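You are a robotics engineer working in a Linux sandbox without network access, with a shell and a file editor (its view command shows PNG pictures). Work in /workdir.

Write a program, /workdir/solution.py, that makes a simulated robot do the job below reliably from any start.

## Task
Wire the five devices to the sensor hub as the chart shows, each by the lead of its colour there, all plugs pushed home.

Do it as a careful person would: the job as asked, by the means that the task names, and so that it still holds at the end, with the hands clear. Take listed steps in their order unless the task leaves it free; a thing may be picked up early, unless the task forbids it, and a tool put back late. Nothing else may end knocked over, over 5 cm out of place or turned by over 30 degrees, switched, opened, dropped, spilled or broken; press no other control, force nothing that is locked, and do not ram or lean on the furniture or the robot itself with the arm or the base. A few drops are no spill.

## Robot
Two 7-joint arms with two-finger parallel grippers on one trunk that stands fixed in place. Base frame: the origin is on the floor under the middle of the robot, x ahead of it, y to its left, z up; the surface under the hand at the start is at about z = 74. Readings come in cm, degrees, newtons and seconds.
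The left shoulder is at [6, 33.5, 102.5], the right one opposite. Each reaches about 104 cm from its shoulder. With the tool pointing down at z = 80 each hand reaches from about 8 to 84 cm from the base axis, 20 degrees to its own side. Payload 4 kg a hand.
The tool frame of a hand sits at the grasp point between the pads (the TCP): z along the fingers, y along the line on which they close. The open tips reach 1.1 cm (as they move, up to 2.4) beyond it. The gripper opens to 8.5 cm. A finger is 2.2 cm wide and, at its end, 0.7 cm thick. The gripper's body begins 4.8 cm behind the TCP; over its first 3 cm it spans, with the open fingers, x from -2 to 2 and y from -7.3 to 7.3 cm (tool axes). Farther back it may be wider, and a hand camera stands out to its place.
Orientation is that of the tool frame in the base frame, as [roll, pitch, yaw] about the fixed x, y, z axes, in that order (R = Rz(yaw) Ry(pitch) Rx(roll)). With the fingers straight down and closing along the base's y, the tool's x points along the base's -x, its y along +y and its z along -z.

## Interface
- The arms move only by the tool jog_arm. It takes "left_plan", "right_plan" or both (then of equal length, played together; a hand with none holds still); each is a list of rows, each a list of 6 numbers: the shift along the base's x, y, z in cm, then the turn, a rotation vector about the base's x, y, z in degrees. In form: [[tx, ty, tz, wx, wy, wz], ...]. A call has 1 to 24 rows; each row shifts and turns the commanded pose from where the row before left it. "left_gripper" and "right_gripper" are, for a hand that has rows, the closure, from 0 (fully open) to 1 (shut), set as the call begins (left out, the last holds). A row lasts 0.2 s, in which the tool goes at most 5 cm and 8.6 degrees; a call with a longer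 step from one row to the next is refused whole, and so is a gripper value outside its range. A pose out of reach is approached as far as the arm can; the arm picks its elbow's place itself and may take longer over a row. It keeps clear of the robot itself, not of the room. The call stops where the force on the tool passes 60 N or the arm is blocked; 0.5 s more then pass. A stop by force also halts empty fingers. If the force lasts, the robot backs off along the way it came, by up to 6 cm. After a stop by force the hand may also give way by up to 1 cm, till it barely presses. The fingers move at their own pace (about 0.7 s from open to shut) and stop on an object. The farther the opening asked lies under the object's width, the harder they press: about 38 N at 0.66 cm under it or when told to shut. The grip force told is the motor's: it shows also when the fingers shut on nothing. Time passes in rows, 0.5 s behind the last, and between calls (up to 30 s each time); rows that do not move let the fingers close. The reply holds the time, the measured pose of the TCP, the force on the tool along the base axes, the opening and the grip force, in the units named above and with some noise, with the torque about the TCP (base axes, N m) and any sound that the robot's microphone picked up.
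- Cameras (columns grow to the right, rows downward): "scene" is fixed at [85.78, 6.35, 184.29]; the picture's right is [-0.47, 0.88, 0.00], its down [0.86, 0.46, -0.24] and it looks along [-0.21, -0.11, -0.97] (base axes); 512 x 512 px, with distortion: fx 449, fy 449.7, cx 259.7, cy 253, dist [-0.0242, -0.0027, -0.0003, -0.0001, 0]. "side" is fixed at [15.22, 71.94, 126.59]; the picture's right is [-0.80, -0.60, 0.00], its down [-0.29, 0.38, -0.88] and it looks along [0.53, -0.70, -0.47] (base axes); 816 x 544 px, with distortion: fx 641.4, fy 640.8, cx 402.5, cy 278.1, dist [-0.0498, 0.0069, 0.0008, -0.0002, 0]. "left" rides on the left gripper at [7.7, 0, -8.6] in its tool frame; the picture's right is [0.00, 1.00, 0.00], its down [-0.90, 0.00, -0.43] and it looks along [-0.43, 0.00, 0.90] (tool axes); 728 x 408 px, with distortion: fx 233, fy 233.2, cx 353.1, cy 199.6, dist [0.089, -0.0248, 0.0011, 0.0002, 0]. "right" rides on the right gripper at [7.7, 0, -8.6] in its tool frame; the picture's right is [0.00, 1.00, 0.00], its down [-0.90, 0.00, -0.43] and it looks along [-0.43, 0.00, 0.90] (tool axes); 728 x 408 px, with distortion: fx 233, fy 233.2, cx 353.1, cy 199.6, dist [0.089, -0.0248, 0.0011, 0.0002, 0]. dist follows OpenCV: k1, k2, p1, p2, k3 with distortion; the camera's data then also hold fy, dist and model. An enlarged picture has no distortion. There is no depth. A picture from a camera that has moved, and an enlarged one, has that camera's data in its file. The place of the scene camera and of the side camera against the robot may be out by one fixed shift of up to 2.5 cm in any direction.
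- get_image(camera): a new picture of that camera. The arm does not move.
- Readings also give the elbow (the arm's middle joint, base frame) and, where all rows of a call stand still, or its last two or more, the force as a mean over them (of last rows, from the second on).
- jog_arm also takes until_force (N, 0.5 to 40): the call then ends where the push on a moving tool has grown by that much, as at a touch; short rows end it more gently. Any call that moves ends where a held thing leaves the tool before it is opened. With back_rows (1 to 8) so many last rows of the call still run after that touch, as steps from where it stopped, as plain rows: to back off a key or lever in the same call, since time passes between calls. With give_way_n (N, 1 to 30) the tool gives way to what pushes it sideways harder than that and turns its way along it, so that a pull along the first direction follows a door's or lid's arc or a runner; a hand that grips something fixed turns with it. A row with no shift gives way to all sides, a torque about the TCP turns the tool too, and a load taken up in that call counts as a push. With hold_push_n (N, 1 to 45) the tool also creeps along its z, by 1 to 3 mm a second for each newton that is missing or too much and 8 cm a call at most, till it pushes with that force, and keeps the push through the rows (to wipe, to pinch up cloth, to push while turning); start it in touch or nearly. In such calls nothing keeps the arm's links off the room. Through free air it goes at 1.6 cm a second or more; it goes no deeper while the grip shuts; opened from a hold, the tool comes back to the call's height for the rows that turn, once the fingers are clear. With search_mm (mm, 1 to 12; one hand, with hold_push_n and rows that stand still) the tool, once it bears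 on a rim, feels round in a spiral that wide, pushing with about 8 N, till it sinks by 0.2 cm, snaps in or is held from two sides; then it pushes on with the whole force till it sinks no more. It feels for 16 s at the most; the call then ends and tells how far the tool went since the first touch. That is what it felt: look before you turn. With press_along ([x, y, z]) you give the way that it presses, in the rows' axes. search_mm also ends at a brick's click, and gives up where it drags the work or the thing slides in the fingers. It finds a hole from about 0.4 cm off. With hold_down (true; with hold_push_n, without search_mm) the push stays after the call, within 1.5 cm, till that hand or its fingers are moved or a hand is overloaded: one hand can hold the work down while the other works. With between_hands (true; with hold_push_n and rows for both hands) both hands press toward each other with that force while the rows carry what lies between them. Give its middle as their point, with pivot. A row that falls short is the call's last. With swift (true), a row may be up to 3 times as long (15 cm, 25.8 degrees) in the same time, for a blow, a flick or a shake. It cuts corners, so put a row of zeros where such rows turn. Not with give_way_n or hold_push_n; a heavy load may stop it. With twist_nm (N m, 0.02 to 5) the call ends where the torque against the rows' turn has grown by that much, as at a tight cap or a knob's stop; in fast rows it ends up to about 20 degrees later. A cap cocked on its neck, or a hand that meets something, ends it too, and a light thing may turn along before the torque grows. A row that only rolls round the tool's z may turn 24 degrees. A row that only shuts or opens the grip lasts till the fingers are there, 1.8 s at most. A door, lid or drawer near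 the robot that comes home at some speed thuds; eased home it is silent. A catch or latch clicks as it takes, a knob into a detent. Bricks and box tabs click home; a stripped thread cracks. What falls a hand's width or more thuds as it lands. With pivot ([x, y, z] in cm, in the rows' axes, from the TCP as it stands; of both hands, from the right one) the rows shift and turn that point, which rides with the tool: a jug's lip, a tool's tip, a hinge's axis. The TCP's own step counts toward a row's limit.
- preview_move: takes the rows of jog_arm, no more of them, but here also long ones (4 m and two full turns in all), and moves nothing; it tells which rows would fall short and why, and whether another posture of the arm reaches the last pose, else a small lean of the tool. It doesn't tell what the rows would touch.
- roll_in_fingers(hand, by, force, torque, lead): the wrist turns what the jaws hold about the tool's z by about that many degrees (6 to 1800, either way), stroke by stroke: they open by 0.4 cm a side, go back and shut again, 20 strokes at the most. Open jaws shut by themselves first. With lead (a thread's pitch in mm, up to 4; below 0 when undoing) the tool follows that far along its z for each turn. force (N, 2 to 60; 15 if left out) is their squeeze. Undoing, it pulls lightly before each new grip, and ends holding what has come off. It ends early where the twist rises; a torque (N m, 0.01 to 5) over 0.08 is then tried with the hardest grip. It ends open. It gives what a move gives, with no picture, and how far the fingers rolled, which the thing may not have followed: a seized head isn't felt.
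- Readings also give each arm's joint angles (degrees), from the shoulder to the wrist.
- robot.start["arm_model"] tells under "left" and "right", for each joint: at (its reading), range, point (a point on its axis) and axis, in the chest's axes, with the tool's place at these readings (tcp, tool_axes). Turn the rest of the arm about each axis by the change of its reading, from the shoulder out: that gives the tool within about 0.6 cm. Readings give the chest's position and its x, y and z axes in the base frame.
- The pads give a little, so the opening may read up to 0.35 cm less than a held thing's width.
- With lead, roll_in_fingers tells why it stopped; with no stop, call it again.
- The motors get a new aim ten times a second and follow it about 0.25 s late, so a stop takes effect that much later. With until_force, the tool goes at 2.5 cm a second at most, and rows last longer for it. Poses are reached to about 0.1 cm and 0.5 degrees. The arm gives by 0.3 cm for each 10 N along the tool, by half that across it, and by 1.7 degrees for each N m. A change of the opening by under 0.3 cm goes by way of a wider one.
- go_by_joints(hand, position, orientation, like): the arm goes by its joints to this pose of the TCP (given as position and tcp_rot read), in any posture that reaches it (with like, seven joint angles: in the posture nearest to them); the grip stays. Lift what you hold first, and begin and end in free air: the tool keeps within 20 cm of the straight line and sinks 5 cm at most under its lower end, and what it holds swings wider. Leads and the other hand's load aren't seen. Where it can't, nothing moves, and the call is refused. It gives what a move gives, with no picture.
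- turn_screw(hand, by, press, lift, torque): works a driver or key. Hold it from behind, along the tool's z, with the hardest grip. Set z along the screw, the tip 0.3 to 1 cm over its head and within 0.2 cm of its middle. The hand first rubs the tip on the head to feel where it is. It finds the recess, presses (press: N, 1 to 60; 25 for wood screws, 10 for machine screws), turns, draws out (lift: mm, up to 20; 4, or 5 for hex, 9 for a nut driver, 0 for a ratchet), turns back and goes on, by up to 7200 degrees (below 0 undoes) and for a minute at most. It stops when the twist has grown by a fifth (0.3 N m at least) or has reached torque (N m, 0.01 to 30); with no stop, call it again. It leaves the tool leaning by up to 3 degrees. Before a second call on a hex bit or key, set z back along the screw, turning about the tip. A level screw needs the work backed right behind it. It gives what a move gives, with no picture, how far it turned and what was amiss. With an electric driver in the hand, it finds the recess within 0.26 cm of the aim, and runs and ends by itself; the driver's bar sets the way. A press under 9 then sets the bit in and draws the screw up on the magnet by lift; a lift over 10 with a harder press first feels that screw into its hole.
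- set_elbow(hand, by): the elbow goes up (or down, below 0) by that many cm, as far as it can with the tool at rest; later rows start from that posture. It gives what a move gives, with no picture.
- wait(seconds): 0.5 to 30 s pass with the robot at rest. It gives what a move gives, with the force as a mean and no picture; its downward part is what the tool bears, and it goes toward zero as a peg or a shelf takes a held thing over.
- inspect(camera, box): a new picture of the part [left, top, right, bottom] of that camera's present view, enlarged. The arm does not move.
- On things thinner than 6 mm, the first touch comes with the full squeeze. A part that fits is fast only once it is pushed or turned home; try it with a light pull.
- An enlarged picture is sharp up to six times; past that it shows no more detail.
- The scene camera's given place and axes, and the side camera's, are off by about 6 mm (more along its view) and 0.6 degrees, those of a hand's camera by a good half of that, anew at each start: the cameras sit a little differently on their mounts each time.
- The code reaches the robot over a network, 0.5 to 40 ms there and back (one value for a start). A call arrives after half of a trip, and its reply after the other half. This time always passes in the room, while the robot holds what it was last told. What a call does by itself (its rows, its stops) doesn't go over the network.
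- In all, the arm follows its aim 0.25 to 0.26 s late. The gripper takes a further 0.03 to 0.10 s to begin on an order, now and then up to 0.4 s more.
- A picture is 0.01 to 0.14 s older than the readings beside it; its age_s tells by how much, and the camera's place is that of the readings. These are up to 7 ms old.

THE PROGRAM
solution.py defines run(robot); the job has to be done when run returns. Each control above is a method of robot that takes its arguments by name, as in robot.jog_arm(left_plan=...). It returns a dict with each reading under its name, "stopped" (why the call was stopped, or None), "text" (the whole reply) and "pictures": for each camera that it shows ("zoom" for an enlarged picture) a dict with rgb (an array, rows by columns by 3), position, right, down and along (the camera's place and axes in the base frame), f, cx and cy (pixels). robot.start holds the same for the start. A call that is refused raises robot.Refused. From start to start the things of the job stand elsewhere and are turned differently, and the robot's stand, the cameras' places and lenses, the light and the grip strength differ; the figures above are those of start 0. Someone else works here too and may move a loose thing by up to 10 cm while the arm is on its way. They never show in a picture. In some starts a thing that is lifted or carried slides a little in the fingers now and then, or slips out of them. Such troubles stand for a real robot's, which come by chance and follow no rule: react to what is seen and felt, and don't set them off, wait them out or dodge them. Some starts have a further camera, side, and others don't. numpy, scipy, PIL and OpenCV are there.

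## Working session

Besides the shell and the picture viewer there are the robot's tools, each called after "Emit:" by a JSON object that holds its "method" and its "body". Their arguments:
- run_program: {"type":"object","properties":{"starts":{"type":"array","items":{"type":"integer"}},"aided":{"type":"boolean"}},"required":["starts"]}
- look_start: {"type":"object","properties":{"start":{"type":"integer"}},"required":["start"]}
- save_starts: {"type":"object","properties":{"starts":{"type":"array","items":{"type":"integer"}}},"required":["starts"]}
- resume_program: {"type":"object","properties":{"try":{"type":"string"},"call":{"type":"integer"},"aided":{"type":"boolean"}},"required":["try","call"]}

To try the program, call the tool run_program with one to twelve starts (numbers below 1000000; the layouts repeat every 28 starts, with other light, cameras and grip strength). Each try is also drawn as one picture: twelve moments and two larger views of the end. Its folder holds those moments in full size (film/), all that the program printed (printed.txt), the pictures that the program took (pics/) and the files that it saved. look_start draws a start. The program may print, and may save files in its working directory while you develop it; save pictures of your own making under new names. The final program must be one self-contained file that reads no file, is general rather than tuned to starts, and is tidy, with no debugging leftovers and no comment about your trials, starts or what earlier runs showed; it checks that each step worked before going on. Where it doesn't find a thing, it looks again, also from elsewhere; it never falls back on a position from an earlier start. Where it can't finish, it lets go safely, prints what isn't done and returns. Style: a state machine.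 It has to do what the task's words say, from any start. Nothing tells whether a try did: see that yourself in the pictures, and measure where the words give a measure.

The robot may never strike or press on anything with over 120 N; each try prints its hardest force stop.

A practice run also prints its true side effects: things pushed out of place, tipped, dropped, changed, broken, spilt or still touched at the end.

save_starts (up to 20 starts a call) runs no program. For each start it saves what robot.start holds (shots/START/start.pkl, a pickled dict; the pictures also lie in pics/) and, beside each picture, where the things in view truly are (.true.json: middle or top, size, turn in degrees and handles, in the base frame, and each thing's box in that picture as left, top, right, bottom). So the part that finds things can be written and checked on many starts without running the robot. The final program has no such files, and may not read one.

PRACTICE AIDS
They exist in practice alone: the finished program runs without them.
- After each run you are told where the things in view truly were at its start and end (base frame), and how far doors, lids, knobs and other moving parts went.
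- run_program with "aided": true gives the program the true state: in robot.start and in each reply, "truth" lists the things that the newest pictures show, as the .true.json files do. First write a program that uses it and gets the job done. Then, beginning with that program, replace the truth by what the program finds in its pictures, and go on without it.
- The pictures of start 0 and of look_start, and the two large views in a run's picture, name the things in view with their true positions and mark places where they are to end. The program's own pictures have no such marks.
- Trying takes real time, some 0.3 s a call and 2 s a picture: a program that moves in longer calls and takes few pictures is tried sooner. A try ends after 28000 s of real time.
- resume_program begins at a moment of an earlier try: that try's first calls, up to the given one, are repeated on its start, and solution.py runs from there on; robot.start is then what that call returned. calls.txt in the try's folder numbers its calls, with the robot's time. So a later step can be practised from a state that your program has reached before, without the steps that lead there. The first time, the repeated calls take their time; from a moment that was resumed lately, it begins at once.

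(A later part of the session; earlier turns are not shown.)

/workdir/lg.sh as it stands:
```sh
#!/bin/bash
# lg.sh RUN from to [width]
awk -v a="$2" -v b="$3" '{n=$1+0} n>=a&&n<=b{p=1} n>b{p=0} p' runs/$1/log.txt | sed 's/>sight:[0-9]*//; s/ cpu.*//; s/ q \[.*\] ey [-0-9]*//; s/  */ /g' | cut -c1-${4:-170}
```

Emit:
{"method": "run_program", "body": {"starts": [112,113,114,115,116,117,118,119,120,121,122,123], "aided": false}}

```text
start 112: the program ran to its end; ended at 628 s after 378 calls; force stops 0; side effects: none; picture: runs/027_start112/film.png
truly, at the start (base frame, cm): grey lead middle [69.1, -31.7, 74.3]; grey plug middle [51.9, -34.2, 74.7], turned -159.0 degrees; grey plug middle [86.3, -29.2, 74.7], turned -156.0 degrees; black lead middle [76.6, -35.8, 74.3]; black plug middle [59.3, -37.5, 74.7], turned -161.0 degrees; black plug middle [93.9, -34.2, 74.7], turned -161.0 degrees; yellow lead middle [60.4, 30.2, 74.3]; yellow plug middle [43.1, 29.3, 74.7], turned -165.0 degrees; yellow plug middle [77.8, 31.1, 74.7], turned -155.0 degrees; green lead middle [64.9, -41.9, 74.3]; green plug middle [47.8, -45.4, 74.7], turned -155.0 degrees; green plug middle [81.9, -38.4, 74.7], turned -155.0 degrees; orange lead middle [71.2, 35.8, 74.3]; orange plug middle [53.9, 33.4, 74.7], turned -160.0 degrees; orange plug middle [88.4, 38.2, 74.7], turned -150.0 degrees; wiring chart middle [77.6, 4.8, 87.3], turned -90.0 degrees
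truly, at the end (base frame, cm): grey lead middle [59.6, 7.7, 85.5]; grey plug middle [62.9, 17.4, 82.0], turned 69.0 degrees; grey plug middle [52.8, -2.5, 79.8], turned -6.0 degrees; black lead middle [60.9, 6.0, 83.7]; black plug middle [62.9, 7.5, 82.0], turned 55.0 degrees; black plug middle [52.9, 5.9, 79.8], turned -6.0 degrees; yellow lead middle [58.6, -9.4, 85.5]; yellow plug middle [52.9, -10.9, 79.8], turned -80.0 degrees; yellow plug middle [62.8, -2.5, 80.6], turned -39.0 degrees; green lead middle [60.0, -2.7, 84.9]; green plug middle [52.9, 1.7, 79.8], turned 80.0 degrees; green plug middle [62.8, -12.5, 81.2], turned 19.0 degrees; orange lead middle [60.7, -15.2, 84.4]; orange plug middle [62.9, -22.5, 81.0], turned -70.0 degrees; orange plug middle [52.9, -6.7, 79.8], turned -13.0 degrees; wiring chart middle [77.6, 4.8, 87.3], turned -90.0 degrees
378 617 end: filled 10 setbacks 0

start 113: the program ran to its end; ended at 576 s after 366 calls; force stops 0; side effects: none; picture: runs/027_start113/film.png
truly, at the start (base frame, cm): grey lead middle [57.5, -36.5, 74.3]; grey plug middle [40.1, -36.3, 74.7], turned -169.0 degrees; grey plug middle [74.9, -36.8, 74.7], turned -166.0 degrees; black lead middle [55.6, -56.5, 74.3]; black plug middle [38.5, -60.1, 74.7], turned -155.0 degrees; black plug middle [72.6, -52.9, 74.7], turned -154.0 degrees; yellow lead middle [66.7, 23.7, 74.3]; yellow plug middle [49.4, 23.0, 74.7], turned -134.0 degrees; yellow plug middle [84.1, 24.5, 74.7], turned -125.0 degrees; green lead middle [71.4, -41.2, 74.3]; green plug middle [54.1, -42.9, 74.7], turned -161.0 degrees; green plug middle [88.8, -39.5, 74.7], turned -161.0 degrees; orange lead middle [70.4, 20.4, 74.5]; orange plug middle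 [56.3, 29.9, 74.8], turned -72.0 degrees; orange plug middle [86.9, 16.8, 74.7], turned -170.0 degrees; wiring chart middle [80.2, -11.1, 87.3], turned -86.0 degrees
truly, at the end (base frame, cm): grey lead middle [54.6, 2.7, 85.5]; grey plug middle [57.9, 12.4, 82.0], turned 70.0 degrees; grey plug middle [47.9, -7.5, 79.8], turned -6.0 degrees; black lead middle [55.7, 0.9, 83.7]; black plug middle [57.9, 2.5, 82.0], turned 55.0 degrees; black plug middle [47.8, 0.8, 79.8], turned -7.0 degrees; yellow lead middle [54.4, -14.8, 84.8]; yellow plug middle [47.9, -15.9, 79.8], turned -100.0 degrees; yellow plug middle [57.9, -7.5, 80.6], turned -37.0 degrees; green lead middle [54.6, -7.9, 85.7]; green plug middle [47.9, -3.3, 79.8], turned 80.0 degrees; green plug middle [57.9, -17.5, 81.2], turned 21.0 degrees; orange lead middle [55.8, -20.0, 84.2]; orange plug middle [57.9, -27.5, 81.0], turned -70.0 degrees; orange plug middle [47.9, -11.7, 79.8], turned -13.0 degrees; wiring chart middle [80.2, -11.1, 87.3], turned -86.0 degrees
366 564 end: filled 10 setbacks 0

start 114: the program ran to its end; ended at 634 s after 403 calls; force stops 0; side effects: none; picture: runs/027_start114/film.png
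truly, at the start (base frame, cm): grey lead middle [70.6, -22.8, 74.3]; grey plug middle [53.2, -22.2, 74.7], turned -170.0 degrees; grey plug middle [88.0, -23.4, 74.7], turned -167.0 degrees; black lead middle [75.2, -36.3, 74.3]; black plug middle [58.0, -38.8, 74.7], turned -158.0 degrees; black plug middle [92.4, -33.7, 74.7], turned -158.0 degrees; yellow lead middle [72.1, 34.8, 74.3]; yellow plug middle [54.7, 35.6, 74.7], turned -170.0 degrees; yellow plug middle [89.5, 34.0, 74.7], turned -161.0 degrees; green lead middle [71.7, -30.8, 74.3]; green plug middle [54.3, -31.6, 74.7], turned -164.0 degrees; green plug middle [89.1, -29.9, 74.7], turned -164.0 degrees; orange lead middle [66.9, 48.1, 74.3]; orange plug middle [49.5, 48.7, 74.7], turned -169.0 degrees; orange plug middle [84.3, 47.6, 74.7], turned -160.0 degrees; wiring chart middle [80.3, 8.5, 87.3], turned -97.0 degrees
truly, at the end (base frame, cm): grey lead middle [59.5, 17.6, 85.5]; grey plug middle [62.9, 27.4, 82.0], turned 69.0 degrees; grey plug middle [52.9, 7.5, 79.8], turned -4.0 degrees; black lead middle [60.8, 16.0, 83.7]; black plug middle [62.9, 17.5, 82.0], turned 54.0 degrees; black plug middle [52.8, 15.9, 79.8], turned -6.0 degrees; yellow lead middle [58.6, 0.7, 85.4]; yellow plug middle [52.8, -0.9, 79.8], turned -81.0 degrees; yellow plug middle [62.9, 7.5, 80.6], turned -56.0 degrees; green lead middle [60.0, 7.4, 84.9]; green plug middle [52.9, 11.7, 79.8], turned 80.0 degrees; green plug middle [62.8, -2.5, 81.2], turned 21.0 degrees; orange lead middle [60.4, -5.3, 84.2]; orange plug middle [62.8, -12.5, 81.0], turned -70.0 degrees; orange plug middle [52.9, 3.3, 79.8], turned -33.0 degrees; wiring chart middle [80.3, 8.5, 87.3], turned -97.0 degrees
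104 160 pick: a move was stopped: stopped in row 8 (right hand): the held thing left the tool; the commanded pose is now the measured one
403 623 end: filled 10 setbacks 1

start 115: the program ran to its end; ended at 604 s after 376 calls; force stops 0; side effects: none; picture: runs/027_start115/film.png
truly, at the start (base frame, cm): grey lead middle [64.6, -34.2, 74.5]; grey plug middle [47.5, -31.3, 74.8], turned -23.0 degrees; grey plug middle [81.8, -33.5, 74.7], turned 163.0 degrees; black lead middle [64.5, -44.2, 74.3]; black plug middle [47.1, -45.8, 74.7], turned -161.0 degrees; black plug middle [81.8, -42.6, 74.7], turned -161.0 degrees; yellow lead middle [57.4, 28.1, 74.3]; yellow plug middle [40.2, 25.9, 74.7], turned -160.0 degrees; yellow plug middle [74.7, 30.4, 74.7], turned -151.0 degrees; green lead middle [57.3, -33.5, 74.3]; green plug middle [40.3, -36.7, 74.7], turned -157.0 degrees; green plug middle [74.1, -29.0, 74.7], turned -158.0 degrees; orange lead middle [74.8, 34.4, 74.3]; orange plug middle [57.8, 38.1, 74.7], turned -180.0 degrees; orange plug middle [91.8, 30.7, 74.7], turned -171.0 degrees; wiring chart middle [79.1, 3.1, 87.3], turned -79.0 degrees
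truly, at the end (base frame, cm): grey lead middle [54.9, 7.5, 85.8]; grey plug middle [57.9, 17.4, 82.0], turned 69.0 degrees; grey plug middle [47.9, -2.5, 79.8], turned -19.0 degrees; black lead middle [55.9, 5.9, 83.9]; black plug middle [57.9, 7.5, 82.0], turned 49.0 degrees; black plug middle [47.8, 5.9, 79.8], turned -7.0 degrees; yellow lead middle [53.8, -9.5, 85.4]; yellow plug middle [47.9, -10.9, 79.8], turned -86.0 degrees; yellow plug middle [57.9, -2.5, 80.6], turned -38.0 degrees; green lead middle [55.2, -2.6, 85.2]; green plug middle [47.9, 1.7, 79.8], turned 80.0 degrees; green plug middle [57.8, -12.5, 81.2], turned 17.0 degrees; orange lead middle [55.7, -15.2, 84.4]; orange plug middle [57.9, -22.5, 81.0], turned -70.0 degrees; orange plug middle [47.9, -6.8, 79.8], turned -13.0 degrees; wiring chart middle [79.1, 3.1, 87.3], turned -79.0 degrees
376 593 end: filled 10 setbacks 0

start 116: the program ran to its end; ended at 593 s after 375 calls; force stops 0; side effects: none; picture: runs/027_start116/film.png
truly, at the start (base frame, cm): grey lead middle [71.4, -18.8, 74.3]; grey plug middle [54.1, -20.4, 74.7], turned -170.0 degrees; grey plug middle [88.7, -16.9, 74.7], turned -153.0 degrees; black lead middle [82.0, -29.8, 74.3]; black plug middle [65.5, -35.5, 74.7], turned -147.0 degrees; black plug middle [98.4, -24.2, 74.7], turned -145.0 degrees; yellow lead middle [77.3, 36.9, 74.3]; yellow plug middle [59.9, 37.0, 74.7], turned -168.0 degrees; yellow plug middle [94.7, 36.7, 74.7], turned -159.0 degrees; green lead middle [67.5, -29.8, 74.3]; green plug middle [50.1, -29.7, 74.7], turned -169.0 degrees; green plug middle [84.9, -30.0, 74.8], turned 1.0 degrees; orange lead middle [75.4, 43.7, 74.3]; orange plug middle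 [58.0, 44.0, 74.7], turned -169.0 degrees; orange plug middle [92.8, 43.5, 74.7], turned -159.0 degrees
truly, at the end (base frame, cm): grey lead middle [64.7, 17.6, 85.6]; grey plug middle [67.9, 27.4, 82.0], turned 69.0 degrees; grey plug middle [57.9, 7.5, 79.8], turned -6.0 degrees; black lead middle [65.8, 16.0, 83.6]; black plug middle [67.9, 17.5, 82.0], turned 54.0 degrees; black plug middle [57.9, 15.9, 79.8], turned -6.0 degrees; yellow lead middle [63.8, 0.5, 85.4]; yellow plug middle [57.9, -0.9, 79.8], turned -80.0 degrees; yellow plug middle [67.9, 7.5, 80.6], turned -39.0 degrees; green lead middle [65.3, 7.3, 85.1]; green plug middle [57.9, 11.7, 79.8], turned 80.0 degrees; green plug middle [67.9, -2.5, 81.2], turned 12.0 degrees; orange lead middle [65.6, -5.1, 84.5]; orange plug middle [67.9, -12.5, 81.0], turned -70.0 degrees; orange plug middle [57.8, 3.3, 79.8], turned -15.0 degrees; wiring chart middle [88.7, 9.0, 87.3], turned -81.0 degrees
375 583 end: filled 10 setbacks 0

start 117: the program ran to its end; ended at 607 s after 387 calls; force stops 0; side effects: none; picture: runs/027_start117/film.png
truly, at the start (base frame, cm): grey lead middle [73.0, -24.0, 74.3]; grey plug middle [55.8, -25.3, 74.7], turned 171.0 degrees; grey plug middle [90.0, -20.9, 74.7], turned -171.0 degrees; black lead middle [79.1, -35.5, 74.3]; black plug middle [62.0, -38.9, 74.7], turned -173.0 degrees; black plug middle [96.1, -31.8, 74.7], turned -155.0 degrees; yellow lead middle [74.1, 33.4, 74.5]; yellow plug middle [57.1, 34.5, 74.8], turned -24.0 degrees; yellow plug middle [91.3, 35.7, 74.7], turned 145.0 degrees; green lead middle [67.5, -28.9, 74.3]; green plug middle [51.0, -32.0, 74.7], turned 175.0 degrees; green plug middle [81.9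, -19.7, 74.8], turned 46.0 degrees; orange lead middle [65.1, 31.6, 74.3]; orange plug middle [48.2, 28.0, 74.7], turned -176.0 degrees; orange plug middle [81.9, 36.1, 74.7], turned -134.0 degrees
truly, at the end (base frame, cm): grey lead middle [64.7, 12.6, 85.5]; grey plug middle [67.9, 22.4, 82.0], turned 69.0 degrees; grey plug middle [57.9, 2.5, 79.8], turned -5.0 degrees; black lead middle [65.6, 10.8, 83.1]; black plug middle [67.9, 12.5, 82.0], turned 56.0 degrees; black plug middle [57.9, 10.9, 79.8], turned -7.0 degrees; yellow lead middle [63.8, -4.4, 85.6]; yellow plug middle [57.9, -5.9, 79.8], turned -80.0 degrees; yellow plug middle [67.9, 2.5, 80.6], turned -36.0 degrees; green lead middle [65.1, 2.4, 84.8]; green plug middle [57.9, 6.7, 79.8], turned 79.0 degrees; green plug middle [67.9, -7.5, 81.2], turned 20.0 degrees; orange lead middle [65.5, -10.1, 84.5]; orange plug middle [67.8, -17.5, 81.0], turned -70.0 degrees; orange plug middle [57.8, -1.7, 79.8], turned -16.0 degrees; wiring chart middle [96.1, 8.4, 87.3], turned -88.0 degrees
192 304 catch: a move was stopped: stopped in row 6 (right hand): the held thing left the tool; the commanded pose is now the measured one
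387 596 end: filled 10 setbacks 1

start 118: the program ran to its end; ended at 594 s after 369 calls; force stops 0; side effects: none; picture: runs/027_start118/film.png
truly, at the start (base frame, cm): grey lead middle [77.2, -22.8, 74.3]; grey plug middle [59.9, -25.2, 74.7], turned -157.0 degrees; grey plug middle [94.5, -20.8, 74.7], turned -161.0 degrees; black lead middle [83.2, -30.5, 74.3]; black plug middle [66.4, -35.2, 74.7], turned -151.0 degrees; black plug middle [99.9, -25.8, 74.7], turned -151.0 degrees; yellow lead middle [66.5, 34.4, 74.3]; yellow plug middle [49.1, 33.5, 74.7], turned -171.0 degrees; yellow plug middle [83.9, 34.8, 74.7], turned -173.0 degrees; green lead middle [65.0, -21.6, 74.3]; green plug middle [48.6, -27.3, 74.7], turned -149.0 degrees; green plug middle [81.6, -16.0, 74.7], turned -153.0 degrees; orange lead middle [80.3, 40.5, 74.3]; orange plug middle [63.0, 42.0, 74.7], turned -173.0 degrees; orange plug middle [97.7, 39.0, 74.7], turned -163.0 degrees
truly, at the end (base frame, cm): grey lead middle [64.6, 17.7, 85.5]; grey plug middle [67.9, 27.4, 82.0], turned 69.0 degrees; grey plug middle [57.9, 7.5, 79.8], turned 0.0 degrees; black lead middle [65.7, 16.0, 83.6]; black plug middle [67.9, 17.5, 82.0], turned 54.0 degrees; black plug middle [57.9, 15.9, 79.8], turned -4.0 degrees; yellow lead middle [63.7, 0.6, 85.6]; yellow plug middle [57.8, -0.9, 79.8], turned -80.0 degrees; yellow plug middle [67.9, 7.5, 80.6], turned -40.0 degrees; green lead middle [65.0, 7.3, 84.8]; green plug middle [57.9, 11.7, 79.8], turned 80.0 degrees; green plug middle [67.8, -2.5, 81.2], turned 20.0 degrees; orange lead middle [65.6, -5.1, 84.5]; orange plug middle [67.9, -12.5, 81.0], turned -70.0 degrees; orange plug middle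 [57.9, 3.3, 79.8], turned -14.0 degrees
369 583 end: filled 10 setbacks 0

start 119: the program ran to its end; ended at 585 s after 372 calls; force stops 0; side effects: none; picture: runs/027_start119/film.png
truly, at the start (base frame, cm): grey lead middle [63.7, -30.2, 74.3]; grey plug middle [46.3, -30.1, 74.7], turned -168.0 degrees; grey plug middle [81.1, -30.4, 74.7], turned -165.0 degrees; black lead middle [75.1, -38.1, 74.3]; black plug middle [58.7, -43.7, 74.7], turned -96.0 degrees; black plug middle [91.5, -32.5, 74.7], turned 138.0 degrees; yellow lead middle [67.3, 31.7, 74.3]; yellow plug middle [50.1, 33.9, 74.7], turned -175.0 degrees; yellow plug middle [84.6, 29.5, 74.7], turned -166.0 degrees; green lead middle [68.5, -36.7, 74.5]; green plug middle [51.1, -35.9, 74.7], turned -158.0 degrees; green plug middle [85.6, -39.2, 74.8], turned -14.0 degrees; orange lead middle [72.0, 43.9, 74.3]; orange plug middle [54.6, 42.6, 74.7], turned -163.0 degrees; orange plug middle [89.3, 45.2, 74.7], turned -154.0 degrees
truly, at the end (base frame, cm): grey lead middle [59.6, 12.7, 85.5]; grey plug middle [62.9, 22.4, 82.0], turned 69.0 degrees; grey plug middle [52.9, 2.5, 79.8], turned -2.0 degrees; black lead middle [60.8, 10.8, 83.7]; black plug middle [62.9, 12.5, 82.0], turned 55.0 degrees; black plug middle [52.8, 10.9, 79.8], turned -15.0 degrees; yellow lead middle [58.9, -4.4, 85.5]; yellow plug middle [52.9, -5.9, 79.8], turned -80.0 degrees; yellow plug middle [62.9, 2.5, 80.6], turned -36.0 degrees; green lead middle [60.3, 2.4, 85.3]; green plug middle [52.9, 6.7, 79.8], turned 80.0 degrees; green plug middle [62.9, -7.5, 81.2], turned 5.0 degrees; orange lead middle [60.6, -10.1, 84.5]; orange plug middle [62.8, -17.5, 81.0],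 turned -70.0 degrees; orange plug middle [52.8, -1.7, 79.8], turned -14.0 degrees; wiring chart middle [90.4, -0.4, 87.3], turned -99.0 degrees
372 573 end: filled 10 setbacks 0

start 120: the program ran to its end; ended at 598 s after 376 calls; force stops 0; side effects: none; picture: runs/027_start120/film.png
truly, at the start (base frame, cm): grey lead middle [58.7, -31.6, 74.3]; grey plug middle [41.3, -31.6, 74.7], turned -167.0 degrees; grey plug middle [76.1, -31.5, 74.7], turned -164.0 degrees; black lead middle [69.6, -41.6, 74.3]; black plug middle [52.2, -42.1, 74.7], turned -165.0 degrees; black plug middle [87.0, -41.1, 74.7], turned -165.0 degrees; yellow lead middle [66.6, 28.2, 74.3]; yellow plug middle [49.6, 24.7, 74.7], turned -90.0 degrees; yellow plug middle [83.6, 31.8, 74.7], turned -138.0 degrees; green lead middle [62.1, -37.5, 74.3]; green plug middle [44.8, -39.3, 74.7], turned -161.0 degrees; green plug middle [79.4, -35.8, 74.7], turned -161.0 degrees; orange lead middle [59.3, 34.9, 74.3]; orange plug middle [42.5, 30.5, 74.7], turned -153.0 degrees; orange plug middle [76.2, 39.3, 74.7], turned -144.0 degrees; wiring chart middle [80.7, 0.1, 87.3], turned -81.0 degrees
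truly, at the end (base frame, cm): grey lead middle [54.6, 7.8, 85.7]; grey plug middle [57.9, 17.4, 82.0], turned 69.0 degrees; grey plug middle [47.9, -2.5, 79.8], turned -4.0 degrees; black lead middle [55.8, 6.0, 83.6]; black plug middle [57.9, 7.5, 82.0], turned 55.0 degrees; black plug middle [47.9, 5.9, 79.8], turned -7.0 degrees; yellow lead middle [54.7, -9.4, 85.3]; yellow plug middle [47.9, -10.9, 79.8], turned -84.0 degrees; yellow plug middle [57.9, -2.5, 80.6], turned -37.0 degrees; green lead middle [54.8, -3.1, 86.2]; green plug middle [47.9, 1.7, 79.8], turned 79.0 degrees; green plug middle [57.9, -12.5, 81.2], turned 16.0 degrees; orange lead middle [55.9, -15.0, 84.4]; orange plug middle [57.9, -22.5, 81.0], turned -70.0 degrees; orange plug middle [47.9, -6.7, 79.8], turned -10.0 degrees; wiring chart middle [80.7, 0.1, 87.3], turned -81.0 degrees
376 587 end: filled 10 setbacks 0

start 121: the program ran to its end; ended at 598 s after 374 calls; force stops 0; side effects: none; picture: runs/027_start121/film.png
truly, at the start (base frame, cm): grey lead middle [65.4, -22.7, 74.3]; grey plug middle [48.2, -25.0, 74.7], turned -160.0 degrees; grey plug middle [82.7, -20.4, 74.7], turned -157.0 degrees; black lead middle [77.7, -34.2, 74.3]; black plug middle [60.3, -34.8, 74.7], turned -164.0 degrees; black plug middle [95.1, -33.5, 74.7], turned -164.0 degrees; yellow lead middle [70.9, 40.3, 74.3]; yellow plug middle [53.5, 40.0, 74.7], turned -167.0 degrees; yellow plug middle [88.3, 40.7, 74.7], turned -157.0 degrees; green lead middle [78.3, -29.0, 74.3]; green plug middle [60.9, -30.0, 74.7], turned -163.0 degrees; green plug middle [95.7, -27.9, 74.7], turned -163.0 degrees; orange lead middle [73.6, 44.8, 74.3]; orange plug middle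 [56.2, 43.7, 74.7], turned -164.0 degrees; orange plug middle [90.9, 45.9, 74.7], turned -155.0 degrees
truly, at the end (base frame, cm): grey lead middle [64.8, 17.6, 85.7]; grey plug middle [67.9, 27.5, 82.0], turned 68.0 degrees; grey plug middle [57.9, 7.5, 79.8], turned -20.0 degrees; black lead middle [65.9, 16.0, 83.6]; black plug middle [67.9, 17.5, 82.0], turned 55.0 degrees; black plug middle [57.9, 15.9, 79.8], turned -7.0 degrees; yellow lead middle [63.9, 0.4, 85.3]; yellow plug middle [57.9, -0.9, 79.8], turned -81.0 degrees; yellow plug middle [67.9, 7.5, 80.6], turned -38.0 degrees; green lead middle [65.4, 7.4, 85.5]; green plug middle [57.9, 11.7, 79.8], turned 79.0 degrees; green plug middle [67.9, -2.5, 81.2], turned 5.0 degrees; orange lead middle [65.7, -5.1, 84.4]; orange plug middle [67.9, -12.5, 81.0], turned -70.0 degrees; orange plug middle [57.9, 3.3, 79.8], turned -15.0 degrees; wiring chart middle [95.7, 12.4, 87.3], turned -106.0 degrees
374 587 end: filled 10 setbacks 0

start 122: the program ran to its end; ended at 600 s after 379 calls; force stops 0; side effects: none; picture: runs/027_start122/film.png
truly, at the start (base frame, cm): grey lead middle [60.2, -31.4, 74.3]; grey plug middle [42.8, -30.7, 74.7], turned -170.0 degrees; grey plug middle [77.5, -32.2, 74.7], turned -167.0 degrees; black lead middle [72.2, -43.0, 74.3]; black plug middle [55.7, -48.3, 74.7], turned -150.0 degrees; black plug middle [89.0, -38.7, 74.7], turned -163.0 degrees; yellow lead middle [65.9, 29.3, 74.3]; yellow plug middle [48.7, 26.4, 74.7], turned -158.0 degrees; yellow plug middle [83.1, 32.2, 74.7], turned -149.0 degrees; green lead middle [62.0, -43.5, 74.5]; green plug middle [44.8, -41.4, 74.7], turned -156.0 degrees; green plug middle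 [79.3, -46.1, 74.8], turned -16.0 degrees; orange lead middle [65.7, 35.6, 74.3]; orange plug middle [48.4, 33.8, 74.7], turned -162.0 degrees; orange plug middle [83.0, 37.4, 74.7], turned -152.0 degrees
truly, at the end (base frame, cm): grey lead middle [54.7, 7.7, 85.5]; grey plug middle [57.9, 17.4, 82.0], turned 70.0 degrees; grey plug middle [47.9, -2.5, 79.8], turned -5.0 degrees; black lead middle [56.0, 5.9, 83.8]; black plug middle [57.9, 7.5, 82.0], turned 55.0 degrees; black plug middle [47.9, 5.9, 79.8], turned -22.0 degrees; yellow lead middle [54.5, -9.5, 85.4]; yellow plug middle [47.8, -10.9, 79.8], turned -85.0 degrees; yellow plug middle [57.9, -2.5, 80.6], turned -37.0 degrees; green lead middle [54.7, -3.0, 85.9]; green plug middle [47.9, 1.6, 79.8], turned 80.0 degrees; green plug middle [57.8, -12.5, 81.2], turned 20.0 degrees; orange lead middle [55.7, -15.1, 84.5]; orange plug middle [57.9, -22.5, 81.0], turned -70.0 degrees; orange plug middle [47.9, -6.7, 79.8], turned -13.0 degrees; wiring chart middle [82.8, 1.7, 87.3], turned -100.0 degrees
379 590 end: filled 10 setbacks 0

start 123: the program ran to its end; ended at 596 s after 384 calls; force stops 0; side effects: none; picture: runs/027_start123/film.png
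truly, at the start (base frame, cm): grey lead middle [69.0, -27.7, 74.3]; grey plug middle [51.7, -25.5, 74.7], turned -175.0 degrees; grey plug middle [86.2, -30.0, 74.7], turned -172.0 degrees; black lead middle [60.3, -38.6, 74.3]; black plug middle [42.9, -38.9, 74.7], turned -165.0 degrees; black plug middle [77.7, -38.2, 74.7], turned -165.0 degrees; yellow lead middle [74.2, 28.1, 74.3]; yellow plug middle [57.0, 30.4, 74.7], turned -158.0 degrees; yellow plug middle [91.1, 24.3, 74.7], turned -170.0 degrees; green lead middle [69.9, -33.9, 74.3]; green plug middle [52.5, -33.1, 74.7], turned -169.0 degrees; green plug middle [87.2, -34.8, 74.7], turned -169.0 degrees; orange lead middle [77.1, 37.8, 74.3]; orange plug middle [59.7, 38.2, 74.7], turned -169.0 degrees; orange plug middle [94.5, 37.3, 74.7], turned -160.0 degrees
truly, at the end (base frame, cm): grey lead middle [59.6, 12.7, 85.5]; grey plug middle [62.9, 22.4, 82.0], turned 69.0 degrees; grey plug middle [52.9, 2.5, 79.8], turned -2.0 degrees; black lead middle [60.8, 11.1, 83.6]; black plug middle [62.9, 12.5, 82.0], turned 55.0 degrees; black plug middle [52.9, 10.9, 79.8], turned -3.0 degrees; yellow lead middle [58.8, -4.4, 85.5]; yellow plug middle [52.8, -5.9, 79.8], turned -80.0 degrees; yellow plug middle [62.9, 2.5, 80.6], turned -40.0 degrees; green lead middle [60.0, 2.4, 84.8]; green plug middle [52.9, 6.7, 79.8], turned 80.0 degrees; green plug middle [62.9, -7.5, 81.2], turned 23.0 degrees; orange lead middle [60.6, -10.1, 84.5]; orange plug middle [62.9, -17.5, 81.0], turned -70.0 degrees; orange plug middle [52.8, -1.7, 79.8], turned -14.0 degrees; wiring chart middle [91.1, -2.8, 87.3], turned -87.0 degrees
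384 585 end: filled 10 setbacks 0
```

```bash
cd /workdir; cp solution.py sol_027.py; ./lg.sh 027_start117 176 215 190
```

```text
176 jog 278.1 hand_over:961>approach:1283 L [47.84, 4.8, 124.47] op 2.95 F [0, 0, 0] 
177 jog 279.2 hand_over:962>approach:1283 L [48.19, 4.17, 123.01] op 2.95 F [0, 1, -1] 
178 jog 280.4 hand_over:963>close:1191 L [48.19, 4.18, 123.02] op 1.57 F [0, 0, 0] 
179 jog 281.3 hand_over:964>release:1199 R [47.25, 1.22, 119.65] op 3.15 F [0, 0, 0] 
180 jog 282.4 hand_over:965 R [46.78, -4.45, 121.78] op 3.15 F [0, 1, 0] 
181 jog 283.5 catch:978 R [46.77, -4.44, 121.79] op 6.04 F [0, 0, -1] 
182 go_ 290.8 catch:979 R [50.99, -7.49, 103.02] op 6.04 F [0, -1, 1] 
 183 fit catch:980 r black score 0.78 col black at [52.42 8.31 95.12] nose [-0.02 0.03 -1. ] moved [-0.18 0.18 -0.08] 
184 jog 293.8 catch:989>approach:1283 R [45.36, 4.99, 97.2] op 6.04 F [0, 0, 1] 
 185 fit catch:990>calm:1150 r black score 0.79 col black at [52.45 8.2 94.98] nose [-0.02 0.01 -1. ] moved [ 0.02 -0.11 -0.15] 
 186 fit catch:990>calm:1150 r black score 0.78 col black at [52.44 8.13 94.93] nose [-0.03 0.01 -1. ] moved [-0. -0.12 -0.12] 
187 jog 297.7 catch:991>approach:1283 R [51.85, 7.76, 97.09] op 6.04 F [0, 0, 0] 
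 188 fit catch:992 r black score 0.77 col black at [52.36 8.09 94.89] nose [-0.04 0. -1. ] moved [-0.08 -0.07 -0.06] 
189 jog 299.8 catch:993>approach:1283 R [51.75, 7.78, 97.07] op 6.04 F [0, 0, 0] 
190 jog 301.1 catch:994>close:1191 R [51.76, 7.78, 97.07] op 1.64 F [0, 0, 1] 
 191 fit catch:995>well_held:1318 r black score 0.66 col black at [52.44 8.16 94.83] nose [-0.05 0. -1. ] moved [ 0.09 0.05 -0.07] 
 held tip [2.22 0. 4.57] nose [0.59 0. 0.81]
192 jog 304.3 catch:998 L [53.07, 12.31, 104.91] op 1.57 F [-1, 0, 0] stopped in row 6 (right hand): the held thing left the tool; the commanded pose is now the
!!! catch: a move was stopped: stopped in row 6 (right hand): the held thing left the tool; the commanded pose is now the measured one
193 wai 305.3 recover:1088 
194 jog 306.4 recover:1091>release:1199 R [52.98, -7.46, 100.97] op 2.79 F [0, 0, 0] 
195 set 307.7 catch:975>rest:1202 R [52.98, -7.47, 100.98] op 2.79 F [0, 0, 0] 
196 jog 309.9 catch:975>rest:1202 R [59.82, -27.45, 102.22] op 2.79 F [0, 0, 1] 
197 jog 311.9 catch:976 L [53.0, 12.34, 112.02] op 1.57 F [1, 0, 0] 
198 jog 315.0 catch:977 L [48.4, 4.19, 123.07] op 1.57 F [0, -1, 1] 
199 jog 316.1 catch:978 R [59.8, -27.45, 102.2] op 6.00 F [0, 0, 0] 
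200 go_ 318.9 catch:979 R [50.92, -7.48, 103.02] op 6.00 F [0, 0, 0] 
 201 fit catch:980 r black score 0.78 col black at [51.87 7.54 94.66] nose [-0.02 0.02 -1. ] moved [-0.73 -0.58 -0.54] 
202 jog 321.8 catch:989>approach:1283 R [44.9, 4.21, 96.8] op 6.00 F [0, 0, 0] 
 203 fit catch:990>calm:1150 r black score 0.78 col black at [52. 7.46 94.67] nose [-0.06 -0. -1. ] moved [ 0.13 -0.08 0.01] 
 204 fit catch:990>calm:1150 r black score 0.78 col black at [51.98 7.47 94.65] nose [-0.05 0. -1. ] moved [ 0.05 -0.04 -0.01] 
205 jog 326.0 catch:991>approach:1283 R [51.54, 7.13, 96.84] op 6.00 F [1, 0, 0] 
 206 fit catch:992 r black score 0.76 col black at [51.93 7.46 94.6 ] nose [-0.04 0. -1. ] moved [-0.06 -0. -0.06] 
207 jog 328.1 catch:993>approach:1283 R [51.3, 7.14, 96.75] op 6.00 F [0, 1, 0] 
208 jog 329.8 catch:994>close:1191 R [51.31, 7.14, 96.74] op 1.66 F [0, 1, 0] 
 209 fit catch:995>well_held:1318 r black score 0.66 col black at [51.99 7.52 94.58] nose [-0.06 0. -1. ] moved [ 0.07 0.04 -0.03] 
 held tip [2.17 0. 4.51] nose [0.59 0. 0.81]
210 jog 332.8 catch:998 L [52.94, 12.5, 105.05] op 1.57 F [-1, -1, 0] 
211 jog 335.1 plug_in:1007 L [65.85, 13.58, 98.36] op 1.57 F [0, 0, -1] 
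212 jog 337.5 plug_in:1011>insert:1299 L [69.07, 15.49, 88.27] op 1.57 F [0, -1, 0] 
 213 fit plug_in:1011>insert:1300 l black score 0.70 col black at [69.74 15.03 85.57] nose [-0.01 0.01 -1. ] moved [ 0.06 -0.02 0.01] 
 held tip [2.48 0. 4.97] nose [0.58 0. 0.82]
214 jog 339.8 plug_in:1011>insert:1302 L [68.7, 15.38, 86.43] op 1.57 F [-1, 0, 0] 
215 jog 341.1 plug_in:1011>insert:1305 L [67.19, 13.07, 86.62] op 1.57 F [-1, 0, 1] 
```

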